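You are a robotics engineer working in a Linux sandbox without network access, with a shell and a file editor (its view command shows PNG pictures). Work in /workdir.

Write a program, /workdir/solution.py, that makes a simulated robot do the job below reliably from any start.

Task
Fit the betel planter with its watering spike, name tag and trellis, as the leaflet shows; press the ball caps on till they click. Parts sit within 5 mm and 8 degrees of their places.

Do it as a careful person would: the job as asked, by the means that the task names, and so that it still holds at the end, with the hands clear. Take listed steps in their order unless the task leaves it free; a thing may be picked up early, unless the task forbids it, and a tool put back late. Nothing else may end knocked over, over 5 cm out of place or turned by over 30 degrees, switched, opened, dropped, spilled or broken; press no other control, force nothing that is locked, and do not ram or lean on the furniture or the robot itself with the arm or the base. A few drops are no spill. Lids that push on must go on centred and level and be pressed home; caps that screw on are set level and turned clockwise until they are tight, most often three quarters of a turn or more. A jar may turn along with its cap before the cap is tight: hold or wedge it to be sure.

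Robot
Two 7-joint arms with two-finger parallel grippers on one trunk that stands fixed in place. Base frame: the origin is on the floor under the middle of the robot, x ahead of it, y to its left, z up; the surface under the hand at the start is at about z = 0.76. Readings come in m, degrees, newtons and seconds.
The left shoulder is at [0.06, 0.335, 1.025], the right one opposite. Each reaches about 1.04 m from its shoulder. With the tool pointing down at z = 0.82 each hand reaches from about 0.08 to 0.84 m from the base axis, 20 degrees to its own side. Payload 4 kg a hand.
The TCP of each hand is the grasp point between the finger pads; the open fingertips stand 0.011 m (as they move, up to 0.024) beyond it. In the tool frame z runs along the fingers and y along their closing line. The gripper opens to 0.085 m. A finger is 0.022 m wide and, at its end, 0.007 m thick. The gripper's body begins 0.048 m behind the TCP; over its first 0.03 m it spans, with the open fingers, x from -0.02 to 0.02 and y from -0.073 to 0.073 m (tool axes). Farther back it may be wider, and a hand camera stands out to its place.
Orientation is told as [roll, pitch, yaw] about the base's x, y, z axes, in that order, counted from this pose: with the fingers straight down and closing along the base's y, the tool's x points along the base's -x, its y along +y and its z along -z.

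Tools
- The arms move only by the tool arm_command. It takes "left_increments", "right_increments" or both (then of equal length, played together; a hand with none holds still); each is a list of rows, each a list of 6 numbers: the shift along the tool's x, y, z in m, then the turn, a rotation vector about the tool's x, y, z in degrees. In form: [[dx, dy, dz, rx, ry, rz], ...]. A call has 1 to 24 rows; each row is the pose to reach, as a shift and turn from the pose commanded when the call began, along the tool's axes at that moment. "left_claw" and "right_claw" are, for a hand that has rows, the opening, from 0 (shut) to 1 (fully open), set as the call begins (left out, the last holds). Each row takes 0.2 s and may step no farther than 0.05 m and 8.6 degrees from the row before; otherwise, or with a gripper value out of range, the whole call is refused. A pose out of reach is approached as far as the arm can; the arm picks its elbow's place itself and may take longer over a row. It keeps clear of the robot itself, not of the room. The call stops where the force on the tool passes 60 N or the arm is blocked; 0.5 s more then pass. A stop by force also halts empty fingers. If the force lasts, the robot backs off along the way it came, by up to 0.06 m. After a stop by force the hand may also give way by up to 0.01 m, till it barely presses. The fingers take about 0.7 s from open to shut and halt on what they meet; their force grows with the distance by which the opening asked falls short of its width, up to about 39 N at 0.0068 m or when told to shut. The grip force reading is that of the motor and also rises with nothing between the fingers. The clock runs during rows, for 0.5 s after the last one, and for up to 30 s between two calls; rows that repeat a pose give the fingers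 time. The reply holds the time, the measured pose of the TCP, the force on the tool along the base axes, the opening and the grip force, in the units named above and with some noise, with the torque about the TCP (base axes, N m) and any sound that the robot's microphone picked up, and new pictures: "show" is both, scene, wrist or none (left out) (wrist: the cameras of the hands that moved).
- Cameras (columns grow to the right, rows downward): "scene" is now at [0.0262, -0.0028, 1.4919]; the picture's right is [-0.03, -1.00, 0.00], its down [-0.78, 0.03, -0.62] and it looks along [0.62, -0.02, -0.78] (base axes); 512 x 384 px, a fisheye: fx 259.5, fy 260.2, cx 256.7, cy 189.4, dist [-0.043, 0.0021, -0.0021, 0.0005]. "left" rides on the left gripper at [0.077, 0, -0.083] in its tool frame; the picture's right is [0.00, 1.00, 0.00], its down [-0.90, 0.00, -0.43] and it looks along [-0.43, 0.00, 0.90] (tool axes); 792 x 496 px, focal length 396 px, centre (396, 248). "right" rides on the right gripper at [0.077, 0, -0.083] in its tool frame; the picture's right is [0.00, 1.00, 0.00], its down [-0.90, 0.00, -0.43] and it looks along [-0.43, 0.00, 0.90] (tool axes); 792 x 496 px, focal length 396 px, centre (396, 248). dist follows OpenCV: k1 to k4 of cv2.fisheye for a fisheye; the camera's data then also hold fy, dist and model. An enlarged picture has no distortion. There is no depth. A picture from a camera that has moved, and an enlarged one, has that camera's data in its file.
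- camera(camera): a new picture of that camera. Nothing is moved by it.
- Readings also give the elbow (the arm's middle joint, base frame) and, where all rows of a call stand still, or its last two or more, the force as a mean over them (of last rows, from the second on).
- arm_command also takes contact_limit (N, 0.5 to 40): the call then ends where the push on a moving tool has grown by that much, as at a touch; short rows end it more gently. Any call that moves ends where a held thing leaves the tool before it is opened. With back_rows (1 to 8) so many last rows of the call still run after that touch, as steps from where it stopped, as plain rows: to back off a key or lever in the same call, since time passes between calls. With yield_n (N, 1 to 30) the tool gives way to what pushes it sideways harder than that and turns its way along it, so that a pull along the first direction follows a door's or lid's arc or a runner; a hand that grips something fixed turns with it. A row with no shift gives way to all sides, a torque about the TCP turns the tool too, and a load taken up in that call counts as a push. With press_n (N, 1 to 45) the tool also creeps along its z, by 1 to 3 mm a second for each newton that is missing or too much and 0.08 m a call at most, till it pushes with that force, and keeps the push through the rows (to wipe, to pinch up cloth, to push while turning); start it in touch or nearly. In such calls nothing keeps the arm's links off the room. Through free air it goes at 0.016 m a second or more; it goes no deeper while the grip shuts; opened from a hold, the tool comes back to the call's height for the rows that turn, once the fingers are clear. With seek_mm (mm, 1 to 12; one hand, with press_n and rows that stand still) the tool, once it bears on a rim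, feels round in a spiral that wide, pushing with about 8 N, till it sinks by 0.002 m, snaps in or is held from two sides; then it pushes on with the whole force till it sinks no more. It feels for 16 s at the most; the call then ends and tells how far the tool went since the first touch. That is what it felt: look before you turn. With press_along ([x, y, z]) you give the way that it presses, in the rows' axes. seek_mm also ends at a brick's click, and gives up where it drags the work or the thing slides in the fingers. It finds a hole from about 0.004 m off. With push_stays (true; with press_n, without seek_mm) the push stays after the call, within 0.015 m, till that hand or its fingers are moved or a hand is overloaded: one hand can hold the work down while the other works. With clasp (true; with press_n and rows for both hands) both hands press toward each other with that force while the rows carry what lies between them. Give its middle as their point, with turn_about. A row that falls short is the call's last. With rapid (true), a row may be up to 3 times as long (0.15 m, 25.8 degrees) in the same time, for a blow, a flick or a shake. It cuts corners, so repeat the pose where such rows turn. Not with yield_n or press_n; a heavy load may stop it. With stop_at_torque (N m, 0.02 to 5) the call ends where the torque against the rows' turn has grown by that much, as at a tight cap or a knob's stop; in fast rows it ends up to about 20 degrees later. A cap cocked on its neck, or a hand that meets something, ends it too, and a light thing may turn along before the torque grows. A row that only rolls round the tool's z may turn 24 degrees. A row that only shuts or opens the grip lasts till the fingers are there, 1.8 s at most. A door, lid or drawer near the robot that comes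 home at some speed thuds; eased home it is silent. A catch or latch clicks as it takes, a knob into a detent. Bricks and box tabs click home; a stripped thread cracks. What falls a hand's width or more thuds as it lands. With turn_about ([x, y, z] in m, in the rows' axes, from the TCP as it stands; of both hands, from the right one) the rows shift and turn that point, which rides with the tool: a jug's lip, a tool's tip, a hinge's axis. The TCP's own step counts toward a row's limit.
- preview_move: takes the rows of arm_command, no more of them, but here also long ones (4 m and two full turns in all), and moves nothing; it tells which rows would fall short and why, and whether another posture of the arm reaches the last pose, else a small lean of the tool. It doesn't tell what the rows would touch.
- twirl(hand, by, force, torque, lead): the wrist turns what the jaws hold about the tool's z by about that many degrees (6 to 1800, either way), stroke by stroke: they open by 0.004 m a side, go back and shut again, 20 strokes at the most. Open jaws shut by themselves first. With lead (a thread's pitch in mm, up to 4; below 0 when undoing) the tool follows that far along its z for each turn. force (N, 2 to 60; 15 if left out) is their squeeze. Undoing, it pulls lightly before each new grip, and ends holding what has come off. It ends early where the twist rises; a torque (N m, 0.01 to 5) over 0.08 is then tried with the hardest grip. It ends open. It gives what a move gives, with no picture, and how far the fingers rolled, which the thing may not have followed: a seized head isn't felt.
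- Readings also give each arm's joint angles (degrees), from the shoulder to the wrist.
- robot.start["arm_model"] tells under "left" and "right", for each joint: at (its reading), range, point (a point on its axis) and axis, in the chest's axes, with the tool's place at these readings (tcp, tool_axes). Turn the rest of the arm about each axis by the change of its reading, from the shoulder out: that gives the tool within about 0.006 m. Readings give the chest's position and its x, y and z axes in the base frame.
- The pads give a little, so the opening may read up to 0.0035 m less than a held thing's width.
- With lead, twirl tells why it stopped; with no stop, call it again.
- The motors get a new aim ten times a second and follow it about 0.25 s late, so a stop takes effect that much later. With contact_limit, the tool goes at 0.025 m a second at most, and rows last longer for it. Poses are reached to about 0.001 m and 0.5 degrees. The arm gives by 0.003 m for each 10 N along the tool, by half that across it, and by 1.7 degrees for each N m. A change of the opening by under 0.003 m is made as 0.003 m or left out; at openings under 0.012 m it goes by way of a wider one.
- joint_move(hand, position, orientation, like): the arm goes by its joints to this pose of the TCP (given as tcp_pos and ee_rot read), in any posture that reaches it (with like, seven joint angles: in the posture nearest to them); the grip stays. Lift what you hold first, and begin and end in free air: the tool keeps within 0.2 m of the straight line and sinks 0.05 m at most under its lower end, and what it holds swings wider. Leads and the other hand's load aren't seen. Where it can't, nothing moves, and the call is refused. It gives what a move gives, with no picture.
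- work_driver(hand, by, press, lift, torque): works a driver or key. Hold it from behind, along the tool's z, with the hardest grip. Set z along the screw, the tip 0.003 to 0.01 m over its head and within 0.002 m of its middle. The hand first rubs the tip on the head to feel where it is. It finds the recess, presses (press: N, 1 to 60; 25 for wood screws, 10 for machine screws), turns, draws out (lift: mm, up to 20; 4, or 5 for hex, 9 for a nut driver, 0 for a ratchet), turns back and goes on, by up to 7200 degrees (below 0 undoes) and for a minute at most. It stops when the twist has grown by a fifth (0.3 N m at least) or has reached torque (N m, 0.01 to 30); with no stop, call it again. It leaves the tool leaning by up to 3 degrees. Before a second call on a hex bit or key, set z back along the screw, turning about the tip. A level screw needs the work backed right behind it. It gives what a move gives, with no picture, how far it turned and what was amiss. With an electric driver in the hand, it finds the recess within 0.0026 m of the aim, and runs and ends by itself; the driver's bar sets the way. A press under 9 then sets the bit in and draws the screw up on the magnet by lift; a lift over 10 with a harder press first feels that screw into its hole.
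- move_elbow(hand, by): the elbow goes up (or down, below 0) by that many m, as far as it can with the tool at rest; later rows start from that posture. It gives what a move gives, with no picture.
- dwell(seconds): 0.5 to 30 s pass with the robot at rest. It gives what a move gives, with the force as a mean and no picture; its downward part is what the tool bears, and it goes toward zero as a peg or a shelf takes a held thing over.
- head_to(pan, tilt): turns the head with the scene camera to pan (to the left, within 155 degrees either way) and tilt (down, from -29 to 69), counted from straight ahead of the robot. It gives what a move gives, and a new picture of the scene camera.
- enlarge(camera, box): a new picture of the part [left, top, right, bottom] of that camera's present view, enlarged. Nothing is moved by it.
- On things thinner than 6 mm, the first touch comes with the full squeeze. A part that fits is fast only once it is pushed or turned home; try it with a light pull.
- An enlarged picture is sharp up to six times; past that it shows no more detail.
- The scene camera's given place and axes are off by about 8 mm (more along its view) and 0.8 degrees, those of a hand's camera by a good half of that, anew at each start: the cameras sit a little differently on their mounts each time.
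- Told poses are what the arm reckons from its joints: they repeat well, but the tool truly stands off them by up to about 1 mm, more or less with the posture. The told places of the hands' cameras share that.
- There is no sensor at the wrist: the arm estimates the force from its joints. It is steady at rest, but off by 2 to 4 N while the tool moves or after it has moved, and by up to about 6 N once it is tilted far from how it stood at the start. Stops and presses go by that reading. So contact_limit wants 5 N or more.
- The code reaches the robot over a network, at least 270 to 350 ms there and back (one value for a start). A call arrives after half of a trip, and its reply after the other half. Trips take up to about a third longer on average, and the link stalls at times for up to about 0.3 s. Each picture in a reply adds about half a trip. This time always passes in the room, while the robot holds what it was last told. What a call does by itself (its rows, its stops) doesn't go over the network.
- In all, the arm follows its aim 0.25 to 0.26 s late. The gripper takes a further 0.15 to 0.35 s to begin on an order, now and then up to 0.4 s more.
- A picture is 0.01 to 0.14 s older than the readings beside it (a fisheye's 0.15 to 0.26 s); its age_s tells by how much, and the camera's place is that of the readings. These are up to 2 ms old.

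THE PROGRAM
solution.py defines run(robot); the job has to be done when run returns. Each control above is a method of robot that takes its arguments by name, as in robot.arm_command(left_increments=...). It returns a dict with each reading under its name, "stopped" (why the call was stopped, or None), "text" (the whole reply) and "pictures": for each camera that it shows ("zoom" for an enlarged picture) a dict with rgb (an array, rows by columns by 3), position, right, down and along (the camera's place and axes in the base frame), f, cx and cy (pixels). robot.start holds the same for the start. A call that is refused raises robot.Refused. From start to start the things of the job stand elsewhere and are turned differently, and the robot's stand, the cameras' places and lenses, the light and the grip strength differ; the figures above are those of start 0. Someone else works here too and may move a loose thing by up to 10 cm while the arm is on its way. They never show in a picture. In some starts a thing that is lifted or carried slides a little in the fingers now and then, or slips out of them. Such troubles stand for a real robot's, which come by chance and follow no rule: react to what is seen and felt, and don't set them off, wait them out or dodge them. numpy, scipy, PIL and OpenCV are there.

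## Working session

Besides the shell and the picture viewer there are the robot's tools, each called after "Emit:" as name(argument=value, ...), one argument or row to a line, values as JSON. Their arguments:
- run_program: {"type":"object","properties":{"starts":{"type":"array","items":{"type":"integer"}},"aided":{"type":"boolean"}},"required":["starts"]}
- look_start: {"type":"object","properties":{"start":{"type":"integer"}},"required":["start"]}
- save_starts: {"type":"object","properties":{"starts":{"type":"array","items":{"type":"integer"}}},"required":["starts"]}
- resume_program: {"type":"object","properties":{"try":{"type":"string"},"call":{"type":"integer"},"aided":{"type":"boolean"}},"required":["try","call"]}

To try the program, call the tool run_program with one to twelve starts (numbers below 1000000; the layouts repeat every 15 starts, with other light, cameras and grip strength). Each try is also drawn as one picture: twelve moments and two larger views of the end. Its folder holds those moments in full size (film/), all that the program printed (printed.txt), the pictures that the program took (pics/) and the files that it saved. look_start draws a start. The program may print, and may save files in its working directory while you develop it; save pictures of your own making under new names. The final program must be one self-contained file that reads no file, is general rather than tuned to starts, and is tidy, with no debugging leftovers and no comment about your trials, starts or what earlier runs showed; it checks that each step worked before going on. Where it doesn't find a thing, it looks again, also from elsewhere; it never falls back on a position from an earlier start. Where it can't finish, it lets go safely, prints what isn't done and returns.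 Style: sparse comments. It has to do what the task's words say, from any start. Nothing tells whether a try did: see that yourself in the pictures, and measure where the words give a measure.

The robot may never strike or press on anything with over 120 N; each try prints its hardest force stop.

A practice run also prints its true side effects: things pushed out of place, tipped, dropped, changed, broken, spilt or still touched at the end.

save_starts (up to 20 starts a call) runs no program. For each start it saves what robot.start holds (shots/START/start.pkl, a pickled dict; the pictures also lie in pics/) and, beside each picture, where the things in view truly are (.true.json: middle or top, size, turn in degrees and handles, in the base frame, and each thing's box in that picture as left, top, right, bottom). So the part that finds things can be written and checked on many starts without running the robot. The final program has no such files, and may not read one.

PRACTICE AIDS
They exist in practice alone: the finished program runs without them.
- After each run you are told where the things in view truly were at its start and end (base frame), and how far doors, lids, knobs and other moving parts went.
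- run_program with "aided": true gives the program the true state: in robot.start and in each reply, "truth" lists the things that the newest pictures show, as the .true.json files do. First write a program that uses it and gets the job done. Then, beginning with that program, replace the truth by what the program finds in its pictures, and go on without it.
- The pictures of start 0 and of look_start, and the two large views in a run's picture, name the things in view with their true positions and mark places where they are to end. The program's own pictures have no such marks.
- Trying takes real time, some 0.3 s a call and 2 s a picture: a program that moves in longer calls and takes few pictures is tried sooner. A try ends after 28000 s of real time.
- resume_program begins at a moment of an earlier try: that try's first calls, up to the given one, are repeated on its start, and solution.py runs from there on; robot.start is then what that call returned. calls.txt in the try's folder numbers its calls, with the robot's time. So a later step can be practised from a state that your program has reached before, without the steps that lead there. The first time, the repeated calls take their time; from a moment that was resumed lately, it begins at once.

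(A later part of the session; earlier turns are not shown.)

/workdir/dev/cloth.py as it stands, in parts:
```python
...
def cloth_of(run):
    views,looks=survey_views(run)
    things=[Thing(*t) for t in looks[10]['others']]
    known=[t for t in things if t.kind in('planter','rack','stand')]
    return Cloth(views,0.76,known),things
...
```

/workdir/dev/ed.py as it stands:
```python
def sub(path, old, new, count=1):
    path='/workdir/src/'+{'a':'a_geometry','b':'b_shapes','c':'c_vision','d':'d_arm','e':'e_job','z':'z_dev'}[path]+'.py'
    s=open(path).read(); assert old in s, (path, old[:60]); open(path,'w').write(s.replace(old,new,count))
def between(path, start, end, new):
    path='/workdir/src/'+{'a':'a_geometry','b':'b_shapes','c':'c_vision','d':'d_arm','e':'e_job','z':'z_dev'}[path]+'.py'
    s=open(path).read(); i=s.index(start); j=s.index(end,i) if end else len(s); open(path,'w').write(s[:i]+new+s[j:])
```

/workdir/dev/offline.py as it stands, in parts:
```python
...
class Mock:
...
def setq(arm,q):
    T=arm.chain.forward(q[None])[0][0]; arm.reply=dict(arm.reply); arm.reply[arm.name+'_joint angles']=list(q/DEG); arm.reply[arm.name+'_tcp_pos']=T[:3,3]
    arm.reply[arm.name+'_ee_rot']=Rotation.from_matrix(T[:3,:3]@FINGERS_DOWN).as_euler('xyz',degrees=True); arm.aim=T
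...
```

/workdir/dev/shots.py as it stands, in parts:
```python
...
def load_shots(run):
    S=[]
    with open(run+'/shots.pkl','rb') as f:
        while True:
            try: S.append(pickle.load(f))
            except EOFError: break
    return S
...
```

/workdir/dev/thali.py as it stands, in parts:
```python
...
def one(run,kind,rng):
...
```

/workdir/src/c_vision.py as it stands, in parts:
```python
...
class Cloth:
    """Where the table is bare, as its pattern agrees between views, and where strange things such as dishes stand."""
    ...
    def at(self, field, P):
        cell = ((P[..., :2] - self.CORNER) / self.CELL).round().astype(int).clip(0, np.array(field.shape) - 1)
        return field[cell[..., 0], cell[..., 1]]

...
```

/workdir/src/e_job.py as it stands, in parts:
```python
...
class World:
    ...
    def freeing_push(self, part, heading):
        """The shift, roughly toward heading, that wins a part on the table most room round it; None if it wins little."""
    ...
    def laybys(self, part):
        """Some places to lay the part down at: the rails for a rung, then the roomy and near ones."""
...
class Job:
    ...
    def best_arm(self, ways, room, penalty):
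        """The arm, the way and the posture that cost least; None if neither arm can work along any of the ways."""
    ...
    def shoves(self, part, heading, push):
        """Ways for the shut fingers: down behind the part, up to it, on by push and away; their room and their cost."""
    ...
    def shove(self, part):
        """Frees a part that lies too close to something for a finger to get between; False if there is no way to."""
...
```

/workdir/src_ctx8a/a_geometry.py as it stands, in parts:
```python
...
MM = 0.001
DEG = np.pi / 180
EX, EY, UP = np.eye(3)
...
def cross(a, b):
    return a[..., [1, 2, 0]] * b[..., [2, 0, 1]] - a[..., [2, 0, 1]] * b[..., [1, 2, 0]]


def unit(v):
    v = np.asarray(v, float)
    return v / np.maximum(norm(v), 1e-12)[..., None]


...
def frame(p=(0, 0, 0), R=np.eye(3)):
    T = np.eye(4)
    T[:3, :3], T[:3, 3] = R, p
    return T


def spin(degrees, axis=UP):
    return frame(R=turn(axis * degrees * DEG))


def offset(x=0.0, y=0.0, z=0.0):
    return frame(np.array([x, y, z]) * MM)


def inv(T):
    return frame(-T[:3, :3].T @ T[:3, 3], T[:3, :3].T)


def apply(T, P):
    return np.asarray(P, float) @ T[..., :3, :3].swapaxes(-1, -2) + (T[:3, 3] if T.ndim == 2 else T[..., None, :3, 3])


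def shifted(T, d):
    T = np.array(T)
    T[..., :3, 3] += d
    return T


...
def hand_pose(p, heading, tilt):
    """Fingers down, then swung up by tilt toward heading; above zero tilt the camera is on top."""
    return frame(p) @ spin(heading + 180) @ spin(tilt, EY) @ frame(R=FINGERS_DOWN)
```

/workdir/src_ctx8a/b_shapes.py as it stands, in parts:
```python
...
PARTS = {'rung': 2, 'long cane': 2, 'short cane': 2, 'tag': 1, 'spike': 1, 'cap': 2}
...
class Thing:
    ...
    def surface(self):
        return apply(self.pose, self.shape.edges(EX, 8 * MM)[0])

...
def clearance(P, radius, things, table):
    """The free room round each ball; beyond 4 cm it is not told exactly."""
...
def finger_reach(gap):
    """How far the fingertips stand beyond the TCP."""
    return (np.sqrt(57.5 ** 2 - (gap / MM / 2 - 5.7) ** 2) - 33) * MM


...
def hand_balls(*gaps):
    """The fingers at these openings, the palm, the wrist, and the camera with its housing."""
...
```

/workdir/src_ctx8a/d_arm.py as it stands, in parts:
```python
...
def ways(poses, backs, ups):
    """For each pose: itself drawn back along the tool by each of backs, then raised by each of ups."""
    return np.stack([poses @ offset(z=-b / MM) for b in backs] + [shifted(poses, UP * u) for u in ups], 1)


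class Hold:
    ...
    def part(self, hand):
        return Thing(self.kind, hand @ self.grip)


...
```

```bash
cd /workdir && cat dev/thali.py; echo ----; cat dev/offline.py; echo ---; cat src/b_shapes.py | sed -n 1,235p
```

```text
exec(open('/workdir/dev/dropplan.py').read().split("\nif __name__")[0])
exec(open('/workdir/dev/cloth.py').read().split("\nif __name__")[0].split('\n',1)[1])
exec(open('/workdir/dev/bare.py').read().split("\nif __name__")[0].split('\n',1)[1])
SHAPES['thali']=Shape((OTHER,0,21,122,131),rod(OTHER,21,23,136))
def one(run,kind,rng):
    d=next(x for x in loadall(run+'/drops.pkl')); d=dict(d,run=run,kind=kind)
    cloth,things=CL[run]
    d['before']=[(t.kind,t.pose) for t in things]+[(k,p) for k,p in d['before'] if k in('leaflet','clutter')]
    job,seat=scene(d,d['before']); w=job.world; w.cloth=cloth
    th=Thing('thali',frame((*true_of(run,'steel thali')['centre'][:2],0.76)))
    for _ in range(200):
        a=rng.uniform(170,250)*DEG; out=np.array([np.cos(a),np.sin(a),0])
        yaw=a/DEG+90+rng.choice([0,180])+rng.normal(0,20); R=resting_axes(0,{'cap':96}.get(kind,90),yaw); sh=SHAPES[kind]
        for r in np.arange(0.1,0.25,0.001):
            p=Thing(kind,frame(th.pose[:3,3]+out*r+UP*sh.height(R),R)@frame(-sh.centre))
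            if clearance(p.surface,0,[th],0).min()>0.0005: break
        if clearance(p.surface,0,w.things,0).min()>0: break
    else: return None
    w.loose=[q for q in w.loose if q.kind!=kind]+[p]
    res=[]
    for use in (False,True):
        keep=Cloth.room
        if not use: Cloth.room=lambda s,h,b:np.ones(len(h))
        for limit in (EASY,np.inf):
            plan=job.plan(p,seat,limit); via=''
            if not plan:
                plan=(job.detour(p,[seat],limit) or (None,))[0]; via='L'
            if plan: break
        Cloth.room=keep
        if not plan: res.append('none'); continue
        H=plan.pose@plan.hand; B=hand_balls(plan.width+OPEN_TO_TAKE)
        res.append(f"{via}c{job.cost:.0f} z{plan.hand[2,3]/MM:.0f} true {clearance(apply(H,B[:,:3]),B[:,3],[th],0).min()/MM:5.1f} map {cloth.room(H[None],B)[0]/MM:5.1f}")
    return res
CL={}
if __name__=='__main__':
    for run in sys.argv[1:]:
        CL[run]=cloth_of(run); rng=np.random.default_rng(int(run[-2:]))
        for kind in ('long cane','long cane','short cane','cap'):
            t0=time.time(); r=one(run,kind,rng); print(run[-2:],kind.ljust(10),' | '.join(x.ljust(34) for x in r) if r else None,f'{time.time()-t0:.0f}s',flush=True)
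----
import os,json,warnings; warnings.simplefilter('ignore')
exec(open('/workdir/dev/load.py').read())
class Mock:
    class Refused(Exception): pass
    def __init__(s,n): s.start=pickle.load(open(f'/workdir/shots/{n}/start.pkl','rb'))
def setq(arm,q):
    T=arm.chain.forward(q[None])[0][0]; arm.reply=dict(arm.reply); arm.reply[arm.name+'_joint angles']=list(q/DEG); arm.reply[arm.name+'_tcp_pos']=T[:3,3]
    arm.reply[arm.name+'_ee_rot']=Rotation.from_matrix(T[:3,:3]@FINGERS_DOWN).as_euler('xyz',degrees=True); arm.aim=T
Arm.hop=lambda s,goal,q:setq(s,q)
def _line(s,*goals,**k):
    for g in goals: setq(s,s.posture(g,s.q))
Arm.line=_line
def _jaws(s,g): s.reply=dict(s.reply); s.reply[s.name+'_finger_gap']=g
Arm.jaws=_jaws
def build(n):
    truth={}
    for f in glob.glob(f'/workdir/shots/{n}/pics/*.true.json'):
        for t in json.load(open(f))['things']: truth[(t['name'],tuple(t['centre']))]=t
    if os.path.exists(f'/workdir/runs/014_start{n}/log.pkl'):
        for r in pickle.load(open(f'/workdir/runs/014_start{n}/log.pkl','rb')):
            for t in r['truth']:
                if not any(k[0]==t['name'] and norm(np.array(k[1])-t['centre'])<.02 for k in truth): truth[(t['name'],tuple(t['centre']))]=t
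    truth=list(truth.values()); job=Job(Mock(n)); w=job.world
    for t in true_things(truth):
        if t.kind in PARTS: w.loose.append(t)
        else: w.fixed[t.kind]=t
    w.gone=lambda *a:False; w.find=lambda *a:[]; w.take_stock([])
    p=w.fixed['planter'].pose[:3,3]
    w.keep_out={'leaflet':Thing('leaflet',frame(p+0.18*EX)@spin(30,EY)),'clutter':Thing('clutter',frame((max(p[0]+.3,.95),0,.76)))}
    for a in job.arms: setq(a,np.radians([-58,1,-13,95,1,78,-10]))
    planter=w.fixed['planter']
    far_first = sorted(PEGS, key=lambda x: -x * planter.pose[0, 0])
    lower = [Seat('long cane', 25, (planter, (x, 0, 115))) for x in far_first]
    joints = [(seat.part, (0, 0, 143)) for seat in lower]
    upper = [Seat('short cane', 25, joint) for joint in joints]
    tips = [(seat.part, (0, 0, 89)) for seat in upper]
    job.seats = [Seat('spike', 35, (planter, (*SOCKET, 80))), Seat('tag', 40.5, (planter, (*SLOT, 80.5))),*lower, Seat('rung', 33, *joints), *upper, Seat('rung', 19, *tips),*(Seat('cap', 11, tip) for tip in tips)]
    return job
def sim(job,seat):
    w=job.world; t0=time.time(); msg=''
    for attempt in range(4):
        parts=sorted([p for p in w.loose if p.kind==seat.kind],key=lambda p:norm(p.centre-seat.pose[:3,3])); target=seat
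        if seat.kind=='tag' and parts[0].pose[2,2]<.7: target=Seat('tag',30,(w.fixed['rack'],(60,65,38)))
        for limit in (EASY,np.inf):
            plan=next(filter(None,(job.plan(p,target,limit) for p in parts)),None)
            if plan: break
            plan,t2=next(filter(None,(job.detour(p,[target],limit) for p in parts)),(None,None))
            if plan: target=t2; break
        if not plan: return msg+'NO PLAN'
        arm,part,part.pose,hand,width,q,_=plan
        msg+=f"{arm.name[0]}{'W' if width>.04 else ''} c{job.cost:.1f} t{np.arctan2(hand[0,2]+hand[1,2],-hand[2,2])/DEG:.0f}"
        job.use(arm); arm.jaws(width+OPEN_TO_TAKE); above=part.pose@hand@offset(z=-100)
        S=job.sights([(part,(part.pose@hand@offset(z=12))[:3,3])],above,arm.posture(above,q)); arm.travel(*S[0]); msg+=f' s{len(S)}'
        w.loose.remove(part); arm.jaws(width); arm.line(above,part.pose@hand); arm.hold=Hold(part.kind,inv(hand),width); arm.line(shifted(arm.aim,UP*LIFT))
        pl=job.easiest_placing(target)
        if not pl: return msg+' NO PLACING'
        hover=shifted(target.poses[pl[0]]@hand,UP*(target.depth+.018))
        if isinstance(target,Seat):
            S=job.sights([(t,e) for (t,_),e in zip(target.mouths,target.entries)],hover,arm.posture(hover,pl.q)); arm.travel(*S[0]); msg+=f'{len(S)}'
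        else: arm.travel(hover,arm.posture(hover,pl.q))
        msg+=f' h{pl.shy/MM:.0f}' if pl.shy>2*MM else ''; arm.line(hover,shifted(target.poses[pl[0]]@hand,UP*pl.shy)); arm.hold=None; arm.jaws(width+OPEN_TO_LEAVE); arm.line(arm.aim@offset(z=-50))
        if target is seat: break
        part.pose=target.poses[pl[0]]; part=min(part.settled() or [Thing('rung',part.pose@spin(-np.sign(part.pose[2,1])*55,EX))],key=lambda c:norm(c.pose[2,:3]-part.pose[2,:3])); w.loose.append(part); msg+=f' LAID t{np.arccos(part.pose[2,2])/DEG:.0f} '
    seat.part.pose=seat.pose; w.mounted.append(seat.part)
    if seat.kind=='cap':
        global log
        out=[]; log=lambda *a: out.append(a) if a[0]=='PRESS' else None
        a,touch,q=job.pressing(seat); job.use(a); a.jaws(0); hover=shifted(touch,.04*UP); S=job.sights([(seat.part,seat.part.centre)],hover,a.posture(hover,q)); a.travel(*S[0]); a.line(hover)
        msg+=f' P{out[0][1][0]}{len(S)}'; log=lambda *a:None
    return msg+f' {time.time()-t0:.0f}s'
if __name__=='__main__':
  for n in map(int,sys.argv[1:]):
    job=build(n); pl=job.world.fixed['planter'].pose; out=[]
    for seat in job.seats:
        try: out.append(seat.kind[:5]+':'+sim(job,seat))
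        except Failed as f: out.append(seat.kind[:5]+':FAILED '+str(f)); job.arm.hold=None; job.world.mounted.append(seat.part)
    print(n,pl[:2,3],round(np.arctan2(pl[1,0],pl[0,0])/DEG),' | '.join(out),flush=True)
---
# ---------------------------------------------------------------- the things

GREEN, BAMBOO, YELLOW, CLAY, WOOD, HOLE, OTHER = range(7)


class Shape:
    """Upright frusta, each (colour, z0, z1, size at z0, size at z1, x, y) in mm.

    A size is a radius or the half sides of a rectangle. An opening is a thin piece of colour HOLE.
    """

    def __init__(self, *pieces):
        pieces = [p + (0, 0)[len(p) - 5:] for p in pieces]
        self.colour = np.array([p[0] for p in pieces])
        self.round = np.array([np.isscalar(p[3]) for p in pieces])
        self.z = np.array([p[1:3] for p in pieces]) * MM
        self.size = np.array([[np.broadcast_to(s, 2) for s in p[3:5]] for p in pieces]) * MM
        self.xy = np.array([p[5:] for p in pieces]) * MM
        self.slope = (self.size[:, 1] - self.size[:, 0]) / np.diff(self.z)
        self.corners, self.faces = (np.array(a) for a in zip(*map(self._polytope, range(len(pieces)))))
        points = self.corners.reshape(-1, 3)
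        self.centre = (points.min(0) + points.max(0)) / 2
        self.radius = norm(points - self.centre).max()

    def _polytope(self, i):
        a = np.arange(24) * 15 * DEG if self.round[i] else np.repeat(np.arange(4), 6) * 90 * DEG
        out = np.c_[np.cos(a), np.sin(a)]
        rim = out if self.round[i] else out + out[:, ::-1] * [-1, 1]
        corners = np.vstack([np.c_[self.xy[i] + rim * s, np.full(24, z)] for s, z in zip(self.size[i], self.z[i])])
        slope = out ** 2 @ self.slope[i]
        sides = np.c_[out, -slope, out @ self.xy[i] + out ** 2 @ self.size[i, 0] - slope * self.z[i, 0]]
        faces = np.vstack([sides, [0, 0, -1, -self.z[i, 0]], [0, 0, 1, self.z[i, 1]]])
        return corners, faces / norm(faces[:, :3])[:, None]

    def height(self, R):
        """Of its centre over the ground that it lies on, turned by R."""
        return -((self.corners - self.centre) @ R[2]).min()

    def distance(self, P):
        z = P[:, 2, None]
        size = self.size[:, 0] + self.slope * (np.clip(z, *self.z.T) - self.z[:, 0])[..., None]
        d = np.abs(P[:, None, :2] - self.xy)
        d = np.array([np.where(self.round, norm(d), d[..., 0]) - size[..., 0],
                      np.where(self.round, -1.0, d[..., 1] - size[..., 1]),
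                      np.maximum(self.z[:, 0] - z, z - self.z[:, 1])])
        return (np.sqrt((np.maximum(d, 0) ** 2).sum(0)) + np.minimum(d.max(0), 0)).min(1)

    def cast(self, eye, rays, shrink):
        """Distance along each ray to the first piece, and its colour."""
        room = (self.faces[..., 3] - self.faces[..., :3] @ eye).astype('f4')[..., None] - shrink.astype('f4')
        rate = self.faces[..., :3].astype('f4') @ rays.T.astype('f4') + np.float32(1e-12)
        t = room / rate
        enter, leave = (t * (rate < 0)).max(1), np.where(rate > 0, t, np.inf).min(1)
        enter[enter >= leave] = np.inf
        return enter.min(0), self.colour[enter.argmin(0)]

    @functools.cache
    def samples(self, step):
        """Points and tangents on the rims and corners, and the (piece, height) of points for round pieces' limbs."""
        def shares(length, least, most):
            n = int(np.clip(length / step, least, most))
            return (np.arange(n) + 0.5) / n

        points, tangents, limbs = [], [], []
        for i, corners in enumerate(self.corners):
            if self.round[i]:
                limbs += [(i, s * np.ptp(self.z[i])) for s in shares(np.ptp(self.z[i]), 1, 24)]
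                for r, z in zip(self.size[i, :, 0], self.z[i]):
                    a = 2 * np.pi * shares(2 * np.pi * r, 8, 48)
                    points.append(np.c_[self.xy[i] + r * np.c_[np.cos(a), np.sin(a)], np.full(len(a), z)])
                    tangents.append(np.c_[-np.sin(a), np.cos(a), 0 * a])
            else:
                low, high = corners[::6].reshape(2, 4, 3)
                for a, b in zip([*low, *high, *low], [*np.roll(low, 1, 0), *np.roll(high, 1, 0), *high]):
                    points.append(a + np.outer(shares(norm(b - a), 1, 24), b - a))
                    tangents.append(np.tile(unit(b - a), (len(points[-1]), 1)))
        return np.vstack(points), np.vstack(tangents), np.array(limbs).reshape(-1, 2)

    def edges(self, eye, step):
        points, tangents, limbs = self.samples(step)
        i, height = np.tile(limbs[:, 0].astype(int), 2), np.tile(limbs[:, 1], 2)
        r, slope, to_eye = self.size[i, 0, 0], self.slope[i, 0], eye[:2] - self.xy[i]
        ratio = (r + slope * (eye[2] - self.z[i, 0])) / np.maximum(norm(to_eye), 1e-9)
        a = np.arctan2(to_eye[:, 1], to_eye[:, 0]) + np.arccos(ratio.clip(-1, 1)) * np.repeat([1, -1], len(limbs))
        out, seen = np.c_[np.cos(a), np.sin(a)], np.abs(ratio) < 1
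        return (np.vstack([points, np.c_[self.xy[i] + out * (r + slope * height)[:, None], self.z[i, 0] + height][seen]]),
                np.vstack([tangents, unit(np.c_[out * slope[:, None], np.ones(len(i))])[seen]]))


def rod(colour, z0, z1, size, x=0, y=0):
    return colour, z0, z1, size, size, x, y


def hole(z, size, x=0, y=0):
    return rod(HOLE, z - 0.05, z + 0.05, size, x, y)


def pin(z0, z1, x=0):
    return rod(GREEN, z0, z1 - 2, 4.5, x), (GREEN, z1 - 2, z1, 4.5, 3.5, x, 0)


PARTS = {'rung': 2, 'long cane': 2, 'short cane': 2, 'tag': 1, 'spike': 1, 'cap': 2}
SOCKET, SLOT, PEGS, TAG_HOLDER = (-36, -30), (34, -34), (-75, 75), (60, 65)
STAND_PEGS = (-85, 60), (0, 60), (-85, -30), (0, -30)
SHAPES = {
    'planter': Shape(
        (CLAY, 0, 74, (96, 51), (103, 57)), rod(OTHER, 74, 75, (98, 52)),
        *(rod(CLAY, 74, 82, (105, 4), 0, y) for y in (-56, 56)), *(rod(CLAY, 74, 82, (3.5, 52), x) for x in (-101.5, 101.5)),
        *(piece for x in PEGS for piece in (rod(GREEN, 75, 90, 9, x), *pin(90, 115, x))),
        rod(GREEN, 75, 80, 12.6, *SOCKET), hole(80, 8.6, *SOCKET),
        rod(GREEN, 75, 80.5, (9.5, 5.5), *SLOT), hole(80.5, (6.5, 2.5), *SLOT)),
    'plant': Shape(
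        rod(OTHER, 75, 100, 4, 2, 22), rod(OTHER, 100, 152, (30, 12), -10, 14), rod(OTHER, 104, 168, (9, 7), 29, 13),
        (OTHER, 152, 168, (26, 10.5), (20, 9), -4, 16), rod(OTHER, 168, 176, (22, 7.5), 7, 17),
        rod(OTHER, 176, 183, (16, 6), 4, 18.5), rod(OTHER, 183, 188, (6, 3), -1, 19)),
    'rack': Shape(
        rod(OTHER, 0, 8, (150, 110)), *(rod(WOOD, 8, 18, (4, 55), x, -40) for x in (-50, 50)),
        rod(WOOD, 8, 45, 14.7, -60, 65), hole(45, 8.7, -60, 65), rod(WOOD, 8, 38, (12.5, 8.3), *TAG_HOLDER)),
    'stand': Shape(rod(OTHER, 0, 8, (150, 110)), *(rod(OTHER, 8, 30, 4.5, *xy) for xy in STAND_PEGS)),
    'leaflet': Shape(rod(OTHER, 0, 320, (30, 230), 25)),
    'clutter': Shape(rod(OTHER, 0, 230, (150, 800), 150)),
    'unknown': Shape(rod(OTHER, 0, 210, (400, 800), 400)),
    'spike': Shape((CLAY, 0, 11.5, 3.8, 7.8), rod(CLAY, 11.5, 32, 7.8), (CLAY, 32, 44, 7.8, 18), rod(CLAY, 44, 68, 18),
                   hole(68, 14.8)),
    'tag': Shape((YELLOW, 0, 8, (1.5, 1.8), (6, 1.8)), rod(YELLOW, 8, 52, (6, 1.8)), rod(YELLOW, 52, 78, (22.8, 1.8))),
    'long cane': Shape(rod(BAMBOO, 0, 110, 8.5), *pin(110, 143)),
    'short cane': Shape(rod(BAMBOO, 0, 70, 8.5), *pin(70, 89)),
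    'rung': Shape(rod(BAMBOO, 0, 8, (95, 11)), *(hole(z, 5.4, x) for z in (0, 8) for x in PEGS)),
    'cap': Shape(rod(GREEN, 0, 12, 8.5), (GREEN, 12, 16, 8.5, 11.3), rod(GREEN, 16, 25.5, 11.3),
                 (GREEN, 25.5, 31, 11.3, 4.5), hole(0, 5.2)),
}

# Per kind: its main colour, and the ways it can rest as (roll, tilt, the yaws to try).
LOOKS = {
    'planter': (CLAY, [(0, 0, range(0, 360, 8))]),
    'rack': (WOOD, [(0, 0, range(0, 360, 6))]),
    'spike': (CLAY, [(0, 0, [0]), (0, 73, range(0, 360, 20)), (0, 180, [0])]),
    'tag': (YELLOW, [(0, 0, range(0, 180, 12)), (90, 0, range(0, 360, 15)), (0, 68, range(0, 360, 15)),
                     (0, 90, range(0, 360, 15)), (0, 180, range(0, 180, 15))]),
    'long cane': (BAMBOO, [(0, 0, [0]), (0, 90, range(0, 360, 8))]),
    'short cane': (BAMBOO, [(0, 0, [0]), (0, 90, range(0, 360, 12))]),
    'rung': (BAMBOO, [(0, 0, range(0, 180, 6)), (90, 0, range(0, 180, 6)), (180, 0, [])]),
    'cap': (GREEN, [(0, 0, [0]), (0, 96, range(0, 360, 30)), (0, 80, []), (0, 141, range(0, 360, 45)), (0, 180, [0])]),
}


@functools.cache
def resting_axes(roll, tilt, yaw):
    return Rotation.from_euler('xyz', [roll, tilt, yaw], degrees=True).as_matrix()


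def turns(kind):
    """The turns that leave a part as it is."""
    poses = np.array([spin(a) for a in range(0, 360, 15 if SHAPES[kind].round.all() else 180)])
    return np.vstack([poses, poses @ offset(z=8) @ spin(180, EX)]) if kind == 'rung' else poses


class Thing:
    def __init__(self, kind, pose):
        self.kind, self.shape, self.pose, self.sure, self.close_ups = kind, SHAPES[kind], pose, True, []

    @property
    def centre(self):
        return apply(self.pose, self.shape.centre)

    @property
    def surface(self):
        return apply(self.pose, self.shape.edges(EX, 8 * MM)[0])

    def turn_by(self, vector, pivot):
        self.pose = frame(pivot, turn(vector)) @ frame(-pivot) @ self.pose

    def settled(self):
        """Copies of it in each of the resting attitudes that it is near."""
        pose, copies = self.pose, []
        if self.shape.round.all():
            pose = pose @ spin(np.arctan2(-pose[2, 1], -pose[2, 0]) / DEG)
        for roll, tilt in {(roll * sign, tilt) for roll, tilt, _ in LOOKS[self.kind][1] for sign in (1, -1)}:
            up = pose[:3, :3] @ resting_axes(roll, tilt, 0)[2]
            if up[2] > np.cos(25 * DEG):
                copies.append(Thing(self.kind, self.pose))
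                copies[-1].turn_by(cross(up, UP), self.centre)
        return copies


def cast(things, eye, rays, shrink):
    depth, colour = np.full(len(rays), np.inf), np.full(len(rays), OTHER)
    for thing in things:
        to = thing.centre - eye
        near = np.flatnonzero(to @ to - np.maximum(rays @ to, 0) ** 2 < thing.shape.radius ** 2)
        if len(near):
            R = thing.pose[:3, :3]
            t, c = thing.shape.cast((eye - thing.pose[:3, 3]) @ R, rays[near] @ R, shrink[near])
            first = t < depth[near]
            depth[near[first]], colour[near[first]] = t[first], c[first]
    return depth, colour


def clearance(P, radius, things, table):
    """The free room round each ball; beyond 4 cm it is not told exactly."""
    room = P[..., 2] - table
    for thing in things:
        near = norm(P - thing.centre) - radius < thing.shape.radius + 0.04
        if near.any():
            room[near] = np.minimum(room[near], thing.shape.distance(apply(inv(thing.pose), P[near])))
    return room - radius


def finger_reach(gap):
    """How far the fingertips stand beyond the TCP."""
    return (np.sqrt(57.5 ** 2 - (gap / MM / 2 - 5.7) ** 2) - 33) * MM


def finger_balls(gap):
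    """Both fingers and their linkage as balls (x, y, z, radius) in the tool frame."""
    y, z, swing = gap / MM / 2, finger_reach(gap) / MM, 0.68 - 0.8 * gap / 0.085
    heel, knuckle = np.array([y + 25.5, z - 51]), np.array([30.6 + 31.7 * np.cos(swing), 31.7 * np.sin(swing) - 83.5])
    pivot, root = np.array([y + 7.5, z - 44.5]), np.array([13.2, -77.5])
    balls = [(x, y + 3.5, z - back, 3.5) for x in (-8, -2.7, 2.7, 8) for back in (3, 9, 15, 21, 27, 33)]
    balls += [(x, y + out, z - back, r) for x in (-6, 6)
              for out, back, r in ((8, 15.5, 5), (8, 22, 5), (10, 33, 7), (17, 43, 8))]
    balls += [(x, *(heel + (knuckle - heel) * s), 9) for x in (-6, 6) for s in (0, 0.33, 0.67, 1)]
    balls += [(x, *(pivot + (root - pivot) * s), 7) for x in (-12, 0, 12) for s in (0, 0.3, 0.6)]
    balls = np.array(balls) * MM
    return np.vstack([balls, balls * [1, -1, 1, 1]])


def hand_balls(*gaps):
    """The fingers at these openings, the palm, the wrist, and the camera with its housing."""
    body = ([(0, y, -85, 24) for y in (-35, 35)] + [(0, 0, -100, 38), (0, 0, -125, 42)]
            + [(0, 0, -z, 50) for z in (165, 210, 255)] + [(-42, 0, -z, 28) for z in (92, 122)]
            + [(80, y, -85, 29) for y in (-8, 8)] + [(50, 0, -105, 22)] + [(56, y, -140, 35) for y in (-24, 24)])
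    return np.vstack([*map(finger_balls, gaps), np.array(body) * MM])
```

View /workdir/runs/038_start1016/pics/134_right.png

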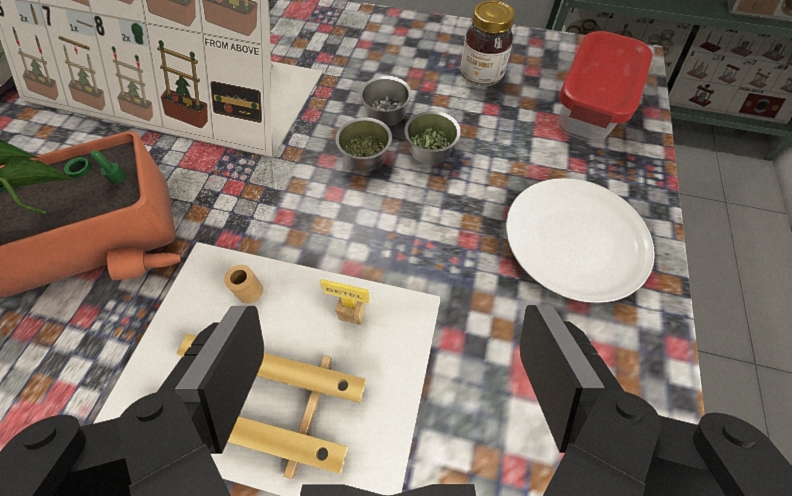

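```bash
cd /workdir && cat dev/load.py; echo ---; cat dev/dropplan.py; echo ---; cat dev/cloth.py; echo ---; cat dev/bare.py
```

```text
import glob,pickle,time,sys
import numpy as np
from PIL import Image
np.set_printoptions(precision=2,suppress=True,linewidth=170)
def log(*a): pass
exec(compile(''.join(open(f).read() for f in sorted(glob.glob('/workdir/src/[a-y]_*.py'))),'src','exec'))
def pose_of(r,h): return frame(r[h+'_tcp_pos'],Rotation.from_euler('xyz',r[h+'_ee_rot'],degrees=True).as_matrix()@FINGERS_DOWN)
def pack(ims,out,W=1600):
    x=y=hm=0; pos=[]
    for i in ims:
        if x+i.shape[1]>W: x=0;y+=hm;hm=0
        pos.append((x,y)); x+=i.shape[1]+4; hm=max(hm,i.shape[0]+4)
    M=np.zeros((y+hm,W,3),'u1')
    for i,(x,y) in zip(ims,pos): M[y:y+i.shape[0],x:x+i.shape[1]]=i[:,:W-x]
    Image.fromarray(M).save(out)
def survey(path):
    log=pickle.load(open(path,'rb')); cams={h:Camera(log[0]['pictures'][h],pose_of(log[0],h)) for h in('left','right')}
    views=[View(cams[h],told_pose(r['pictures'][h])@inv(cams[h].on_hand),r[h+'_finger_gap'],r['pictures'][h]) for r in log for h in cams if h in r['pictures']]
    truth={}
    for r in log:
        for t in r['truth']: truth[(t['name'],tuple(t['centre']))]=t
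    return cams,views,list(truth.values())
NAMES={'betel planter':'planter','long cane':'long cane','short cane':'short cane','rung':'rung','watering spike':'spike','name tag':'tag','ball cap':'cap','rung board':'rack'}
def true_things(truth):
    out=[]
    for t in truth:
        k=NAMES.get(t['name'])
        if not k: continue
        R=turn(UP*t['yaw']*DEG)@turn(EY*t['tilt']*DEG); c=np.array(t['centre'])
        if k in('planter','rack'): T=frame([c[0],c[1],t['foot_top_z'][0]],R)
        else: T=frame(c-R@SHAPES[k].centre,R)
        out.append(Thing(k,T)); out[-1].tilt=t['tilt']
        if k=='planter': out.append(Thing('plant',T)); out[-1].tilt=0
    return out
def dataset(pat='runs/014_start*/log.pkl'):
    M=pickle.load(open('/workdir/dev/mounts.pkl','rb'))
    for f in sorted(glob.glob(pat)):
        cams,views,truth=survey(f)
        for h in cams: cams[h].mount=M[f][h]
        for c in cams.values(): c.white=white_balance([v for v in views if v.camera is c])
        yield f,cams,views,true_things(truth)

def draw(view,things,others=None,scale=1,box=None):
    im=view.rgb; o=np.zeros(2)
    if box is not None:
        c=view.project(box[0][None])[0]; r=int(box[1]*view.f/norm(box[0]-view.eye)); o=np.round(c-r).astype(int)
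        im=cv2.warpAffine(im,np.float32([[1,0,-o[0]],[0,1,-o[1]]]),(2*r,2*r)); scale=box[2]/(2*r)
    im=cv2.resize(im,None,fx=scale,fy=scale,interpolation=cv2.INTER_CUBIC)
    im=(255*(im/255.)**0.75).astype('u1')
    for t in things:
        P,a,c=view.outline(t,[x for x in (things if others is None else others) if x is not t])
        for u in (view.project(P)-o+0.5)*scale-0.5:
            cv2.circle(im,(int(round(u[0])),int(round(u[1]))),1 if scale>1.5 else 0,(0,255,255) if t.kind!='rack' else (255,0,255),-1)
    return im
---
exec(open('/workdir/dev/offline.py').read().split("\nif __name__")[0])
_s=open('/workdir/dev/dropset.py').read().split("\nif __name__")[0].split('\n',1)[1]
exec(open('/workdir/dev/shots.py').read().split("if __name__")[0].split("load.py').read())")[1]); exec(_s)
def scene(d,first):
    m=Mock(0); m.start=pickle.load(open(d['run']+'/start.pkl','rb')); job=Job(m); w=job.world; w.table=d['table']; w.keep_out={}
    for k,p in d['before']:
        t=Thing(k,p)
        if k in PARTS:
            if any(k==k2 and np.allclose(p,p2) for k2,p2 in first): w.loose.append(t)
        elif k in('leaflet','clutter'): w.keep_out[k]=t
        else: w.fixed[k]=t
    for a in job.arms: setq(a,np.radians([-58,1,-13,95,1,78,-10]))
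    planter=w.fixed['planter']
    far_first = sorted(PEGS, key=lambda x: -x * planter.pose[0, 0])
    lower = [Seat('long cane', 25, (planter, (x, 0, 115))) for x in far_first]
    joints = [(seat.part, (0, 0, 143)) for seat in lower]
    upper = [Seat('short cane', 25, joint) for joint in joints]
    tips = [(seat.part, (0, 0, 89)) for seat in upper]
    job.seats = [Seat('spike', 35, (planter, (*SOCKET, 80))), Seat('tag', 40.5, (planter, (*SLOT, 80.5))),*lower, Seat('rung', 33, *joints), *upper, Seat('rung', 19, *tips),*(Seat('cap', 11, tip) for tip in tips)]
    mine=[s for s in job.seats if s.kind==d['kind']]; left=sum(p.kind==d['kind'] for p in w.loose)
    seat=mine[0] if left else mine[-1]
    for s in job.seats[:job.seats.index(seat)]: s.part.pose=s.pose; w.mounted.append(s.part)
    if d['kind']=='short cane' or d['kind']=='cap': pass
    return job,seat
def refind(d,job):
    views=[view_of(d['run'],s)[0] for s in d['shots']]
    w=World(); w.table=d['table']; w.fixed=job.world.fixed; w.loose=[Thing(k,p) for k,p in d['before'] if k in PARTS]
    return w.find(d['kind'],views,1)
def cases():
    first={}
    for d in samples():
        first.setdefault(d['run'],d['before'])
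        if d['true'] and d['true']['centre'][2]>.7: yield d,first[d['run']]
_r=Arm.route
def route(s,goal,margin):
    r=_r(s,goal,margin)
    if r is None and margin<.01:
        T=s.chain.forward(np.array([s.q,goal]))[0]; B=s.balls
        per=[{t.kind:round(float(clearance(apply(h,B[:,:3]),B[:,3],[t],0).min()/MM),1) for t in s.world.things if clearance(apply(h,B[:,:3]),B[:,3],[t],0).min()<.02} for h in T]
        print('   noroute',bool(s.hold),(s.q/DEG).round(),(goal/DEG).round(),T[:,:3,3].round(2).tolist(),per)
    return r
Arm.route=route
if __name__=='__main__':
    a=sys.argv[1:]
    for i,(d,first) in enumerate(cases()):
        if (a[0] in '01' and i%2!=int(a[0])) or (a[0] not in '01' and d['name'] not in a): continue
        job,seat=scene(d,first); w=job.world; t0=time.time()
        f=refind(d,job)
        if not f or norm(f[0].centre-d['true']['centre'])>.012: print(d['name'],d['kind'],'NOT FOUND',flush=True); continue
        others=[p for p in w.loose if p.kind==seat.kind]
        for p in others: p.kind='other'
        w.loose.append(f[0])
        try: msg=sim(job,seat)
        except Failed as e: msg='FAILED '+str(e)
        print(d['name'],d['kind'],d['true']['tilt'],msg,f'T{time.time()-t0:.0f}',flush=True)
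---
exec(open('/workdir/dev/bare.py').read().split("\nif __name__")[0])
def cloth_of(run):
    views,looks=survey_views(run)
    things=[Thing(*t) for t in looks[10]['others']]
    known=[t for t in things if t.kind in('planter','rack','stand')]
    return Cloth(views,0.76,known),things
if __name__=='__main__':
    ims=[]
    for run in sys.argv[1:]:
        t0=time.time(); c,things=cloth_of(run)
        im=np.zeros((400,900,3),'u1'); im[c.bare>0]=(90,160,90); im[c.strange>-0.008]=(60,60,200)
        P=np.dstack([GRID,np.full(GRID.shape[:2],0.764)]); im[clearance(P,0,things,0)<0]=(200,200,200)
        if os.path.exists(run+'/truth.pkl'):
          for name,r in (('steel thali',0.136),('side plate',0.084)):
            t=true_of(run,name)
            if t: cv2.circle(im,(round((t['centre'][1]+0.9)/CELL),round((t['centre'][0]-0.3)/CELL)),round(r/CELL),(255,255,255),2)
        cv2.rectangle(im,(225,90),(675,210),(0,255,255),1)
        im=np.ascontiguousarray(cv2.resize(im[::-1,::-1],None,fx=.5,fy=.5,interpolation=cv2.INTER_AREA)); cv2.putText(im,run[-12:],(3,195),0,.4,(255,255,255),1); ims.append(im)
    while len(ims)%3: ims.append(ims[0]*0)
    cv2.imwrite('/tmp/s.png',np.vstack([np.hstack(ims[i:i+3]) for i in range(0,len(ims),3)]))
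---
exec(open('/workdir/dev/shots.py').read().split("if __name__")[0])
CELL=2*MM
GRID=np.stack(np.meshgrid(np.arange(0.3,1.1,CELL),np.arange(-0.9,0.9,CELL),indexing='ij'),-1)
def agreement(views,table):
    P=np.dstack([GRID,np.full(GRID.shape[:2],table)])
    mean=lambda a: cv2.blur(a,(W,W))
    tops=[]
    for view in views:
        top=cv2.remap(view.image,view.project(P).astype('f4'),None,cv2.INTER_LINEAR)
        top=np.log(top.sum(2)+30)
        top-=cv2.GaussianBlur(top,(0,0),1.5)
        inside=(np.abs(view.project(P)-view.middle)<view.middle-12).all(2)
        tops.append(np.tanh(top/0.03)*inside)
    return np.max([mean(a*b) for a,b in itertools.combinations(tops,2)],0)
W=9
def survey_views(run):
    S=load_shots(run); looks=[s for s in S if s['name']=='look']
    views=[view_of(run,s)[0] for s in looks[:10]]
    for v,s in zip(views,looks):
        later=next((x for x in looks[10:] if x['pic'][0]==s['pic'][0]),None)
        if later: v.camera.mount=later['mount']; v.camera.white=later['white']
    return views,looks
def true_of(run,name):
    return next((t for n,T in load_truth(run) for t in T if t['name']==name),None)
if __name__=='__main__':
    ims=[]
    for run in sys.argv[1:]:
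        views,looks=survey_views(run)
        t0=time.time(); n=agreement(views,0.76); print(time.time()-t0)
        im=cv2.applyColorMap((n.clip(0,1)*255).astype('u1'),cv2.COLORMAP_JET)
        for name,r in (('steel thali',0.136),('side plate',0.084)):
            t=true_of(run,name)
            if t: cv2.circle(im,(round((t['centre'][1]+0.9)/CELL),round((t['centre'][0]-0.3)/CELL)),round(r/CELL),(255,255,255),1)
        ims.append(im[::-1,::-1][:340,50:])
    cv2.imwrite('/tmp/s.png',np.vstack(ims))
```

```bash
cd /workdir && cat > dev/case1016.py <<'E'
exec(open('/workdir/dev/thali.py').read().split("\ndef one(")[0])
def case(run='/workdir/runs/037_start1016',first=-1):
    cloth,things=cloth_of(run)
    S=load_shots(run); last=[s for s in S if s['name']=='look'][first]
    job=Job(Mock(0)); w=job.world; w.table=0.76; w.cloth=cloth; w.keep_out={}
    for k,p in last['others']:
        t=Thing(k,p)
        if k in PARTS: w.loose.append(t)
        else: w.fixed[k]=t
    w.keep_out={'leaflet':Thing('leaflet',frame((.85,.18,.76))@spin(30,EY)),'clutter':Thing('clutter',frame((.97,0,.76)))}
    for a in job.arms: setq(a,np.radians([-58,1,-13,95,1,78,-10]))
    return job
if __name__=='__main__':
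    job=case(); w=job.world
    p=next(t for t in w.loose if t.kind=='spike'); print(p.pose, p.centre, w.fixed['planter'].pose, w.fixed['rack'].pose)
    print('in planter frame',apply(inv(w.fixed['planter'].pose),apply(p.pose,[[0,0,0],[0,0,.068]]))/MM)
    print('in rack frame',apply(inv(w.fixed['rack'].pose),apply(p.pose,[[0,0,0],[0,0,.068]]))/MM)
    for t in w.things:
        if t is not p: print(t.kind, clearance(p.surface,0,[t],0).min()/MM)
    x,y=np.linalg.svd(np.cov(p.surface[:,:2].T))[2][0]
    for h in np.arctan2(y,x)/DEG+np.arange(0,360,90):
        push=w.freeing_push(p,h); print(h,push)
        if push is not None:
            way,room,cost=job.shoves(p,h,push); print(np.sort(room)[::-1][:10]/MM)
E
python dev/case1016.py
```

```text
[[-0.15 -0.86 -0.48  0.67]
 [ 0.25 -0.51  0.83  0.02]
 [-0.96 -0.    0.29  0.76]
 [ 0.    0.    0.    1.  ]] [0.65 0.04 0.77] [[-0.61 -0.79 -0.    0.67]
 [ 0.79 -0.61 -0.    0.14]
 [ 0.   -0.    1.    0.76]
 [ 0.    0.    0.    1.  ]] [[ 0.02  1.   -0.    0.59]
 [-1.    0.02  0.   -0.15]
 [ 0.    0.    1.    0.76]
 [ 0.    0.    0.    1.  ]]
in planter frame [[-98.85  79.8    4.89]
 [-34.33  71.68  24.77]]
in rack frame [[-159.94   85.93    4.76]
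 [-216.57   53.97   24.65]]
planter 0.8158384249083717
plant 760.6144484749349
rack 7.846380319149914
stand 760.6144484749349
rung 760.6144484749349
rung 760.6144484749349
long cane 760.6144484749349
long cane 760.6144484749349
short cane 760.6144484749349
short cane 760.6144484749349
tag 760.6144484749349
cap 760.6144484749349
cap 760.6144484749349
leaflet 760.6144484749349
clutter 297.4802509657731
120.3770467915537 [-0.07  0.05  0.  ]
[-6.27 -6.27 -6.27 -6.27 -6.27 -6.27 -6.27 -6.27 -6.27 -6.27]
210.3770467915537 None
300.3770467915537 None
390.3770467915537 None
```

```bash
cd /workdir && cat src/a_geometry.py | sed -n 1,96p
```

```text
"""Fits the betel planter with its spike, tag and trellis, guided by the two hand cameras."""
import collections
import contextlib
import functools
import itertools

import cv2
import numpy as np
from scipy.optimize import least_squares
from scipy.sparse.csgraph import dijkstra
from scipy.spatial.transform import Rotation

MM = 0.001
DEG = np.pi / 180
EX, EY, UP = np.eye(3)
FINGERS_DOWN = np.diag([-1.0, 1.0, -1.0])


class Failed(Exception):
    """A step that did not work out."""


class Lost(Failed):
    """A part that is nowhere to be seen or cannot be got at."""


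class NoWay(Failed):
    """A place that the arm cannot get to."""


# ---------------------------------------------------------------- geometry

def norm(v):
    return np.sqrt(np.einsum('...i,...i', v, v))


def cross(a, b):
    return a[..., [1, 2, 0]] * b[..., [2, 0, 1]] - a[..., [2, 0, 1]] * b[..., [1, 2, 0]]


def unit(v):
    v = np.asarray(v, float)
    return v / np.maximum(norm(v), 1e-12)[..., None]


def turn(vector):
    return Rotation.from_rotvec(vector).as_matrix()


def rotvec(R):
    return Rotation.from_matrix(R).as_rotvec()


def roll_pitch_yaw(R):
    yaw = np.arctan2(R[1, 0], R[0, 0])
    R = turn(-yaw * UP) @ R
    return np.degrees([np.arctan2(-R[1, 2], R[1, 1]), np.arctan2(-R[2, 0], R[0, 0]), yaw]).tolist()


def frame(p=(0, 0, 0), R=np.eye(3)):
    T = np.eye(4)
    T[:3, :3], T[:3, 3] = R, p
    return T


def spin(degrees, axis=UP):
    return frame(R=turn(axis * degrees * DEG))


def offset(x=0.0, y=0.0, z=0.0):
    return frame(np.array([x, y, z]) * MM)


def inv(T):
    return frame(-T[:3, :3].T @ T[:3, 3], T[:3, :3].T)


def apply(T, P):
    return np.asarray(P, float) @ T[..., :3, :3].swapaxes(-1, -2) + (T[:3, 3] if T.ndim == 2 else T[..., None, :3, 3])


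def shifted(T, d):
    T = np.array(T)
    T[..., :3, 3] += d
    return T


def angle(A, B):
    return norm(rotvec(A[:3, :3].T @ B[:3, :3])) / DEG


def hand_pose(p, heading, tilt):
    """Fingers down, then swung up by tilt toward heading; above zero tilt the camera is on top."""
    return frame(p) @ spin(heading + 180) @ spin(tilt, EY) @ frame(R=FINGERS_DOWN)
```

```bash
cd /workdir && cp -r src src_ctx9a && python - <<'E'
exec(open('dev/ed.py').read())
between('e','    def freeing_push(self','    def laybys(self','''    def freeing_pushes(self, part):
        """(room won, place, shift) for pushes at an end of a part on the table; its other end is taken to lag."""
        P, others = part.surface, [thing for thing in self.things if thing is not part]
        axis = np.r_[np.linalg.svd(np.cov(P[:, :2].T))[2][0], 0]
        for inward, heading, length in itertools.product((axis, -axis), range(0, 360, 20), (0.04, 0.07)):
            along, end = spin(heading)[:3, 0], P[P @ inward < (P @ inward).min() + 12 * MM]
            rear = end[end @ along < (end @ along).min() + 3 * MM].mean(0)
            swing = np.clip(cross(along, inward)[2] * length / np.ptp(P @ inward), -1, 1) / DEG
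            Q = np.array([apply(frame(rear + s * length * along) @ spin(s * swing), P - rear) for s in np.arange(6) / 5])
            room = np.minimum(clearance(Q, 0, others, 0), self.cloth.at(self.cloth.bare, Q) - Cloth.RIM).clip(max=0.03)
            won = room[-1].mean() - room[0].mean()
            if along @ inward > -0.1 and won > 4 * MM and room.min() > room[0].min() - 6 * MM:
                yield won, rear, length * along

''')
between('e','    def shoves(self','    def shove(self','''    def shoves(self, part, won, rear, push):
        """Ways for the shut fingers: down behind the part, up to it, on by push and away; their room and their cost."""
        world, balls, heading = self.world, hand_balls(0), np.arctan2(push[1], push[0]) / DEG
        hands = np.array([frame(rear) @ spin(heading) @ offset(y=beside) @ spin(lean, spin(toward)[:3, 0])
                          @ hand_pose((0, 0, 0), turned, 0) @ offset(z=-finger_reach(0) / MM)
                          for beside, lean, toward, turned in itertools.product(
                              (0, -7, 7), (10, 22, 35), range(0, 360, 45), range(0, 360, 90))])
        low = (apply(hands, balls[:, :3])[..., 2] - balls[:, 3]).min(1)
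        hands = shifted(hands, np.outer(world.table + 1.5 * MM - low, UP))
        starts = np.vstack([shifted(hands, -back * unit(push)) for back in (0.012, 0.017, 0.025)])
        clear = np.minimum(world.room(starts, balls) + 1.5 * MM, 3 * MM) > 2.5 * MM
        starts, hands = starts[clear], np.tile(hands, (3, 1, 1))[clear]
        way = np.concatenate([ways(starts, (0.08, 0.05, 0.02, 0), ()), np.stack([hands, shifted(hands, push / 2)], 1),
                              ways(shifted(hands, push), (0, 0.06), ())], 1)
        B = apply(way, balls[:, :3])
        to_part = clearance(B[:, :5], balls[:, 3], [part], 0).min(2)
        room = clearance(B, balls[:, 3], [thing for thing in world.things if thing is not part], 0).min((1, 2))
        risk = world.cloth.risk(way, balls).max(1)
        room[(to_part[:, :4].min(1) < 2 * MM) | (to_part[:, 4] > -1.5 * MM) | (risk > 6)] = -1
        return way, room, risk + (to_part[:, 4].clip(-0.01) - won) / (3 * MM) + 5 * hands[:, 2, 2]

    def shoving(self, part):
        """The best arm to push a part on the table into the open, its way and its posture; or None."""
        if part.surface[:, 2].min() > self.world.table + 4 * MM:
            return None
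        options = [self.shoves(part, *push) for push in self.world.freeing_pushes(part)]
        if not options:
            return None
        way, room, penalty = map(np.concatenate, zip(*options))
        likely = np.argsort(penalty - room.clip(max=8 * MM) / (2 * MM))[:300]
        return self.best_arm(way[likely], room[likely], penalty[likely]) if len(likely) else None

''')
E
cat > /tmp/t.py <<'E'
exec(open('/workdir/dev/case1016.py').read().split("\nif __name__")[0])
job=case(); w=job.world
p=next(t for t in w.loose if t.kind=='spike')
t0=time.time()
for won,rear,push in w.freeing_pushes(p):
    way,room,cost=job.shoves(p,won,rear,push); print(won/MM,rear,push/MM,len(room),np.sort(room)[::-1][:4]/MM)
print(time.time()-t0); t0=time.time()
b=job.shoving(p); print(time.time()-t0, job.cost)
if b: print(b[0].name,b[1][3],b[1][6][:3,3]-b[1][4][:3,3])
E
python /tmp/t.py
```

```text
4.972729498937265 [0.67 0.02 0.77] [-37.59  13.68   0.  ] 10 [ 1.6   1.6  -6.88 -6.88]
7.067777908328746 [0.67 0.02 0.77] [-65.78  23.94   0.  ] 10 [ 1.6   1.6  -5.48 -5.48]
5.248623653271091 [0.67 0.02 0.77] [-40.   0.   0.] 29 [2.32 1.8  1.8  1.56]
8.223966323097912 [0.67 0.02 0.77] [-70.   0.   0.] 29 [2.32 1.8  1.8  1.56]
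1.1626019477844238
1.3893096446990967 -7.873582881242615
right [[ 0.04 -0.96  0.26  0.68]
 [-0.96  0.04  0.26  0.01]
 [-0.26 -0.26 -0.93  0.79]
 [ 0.    0.    0.    1.  ]] [-0.07  0.    0.  ]
```

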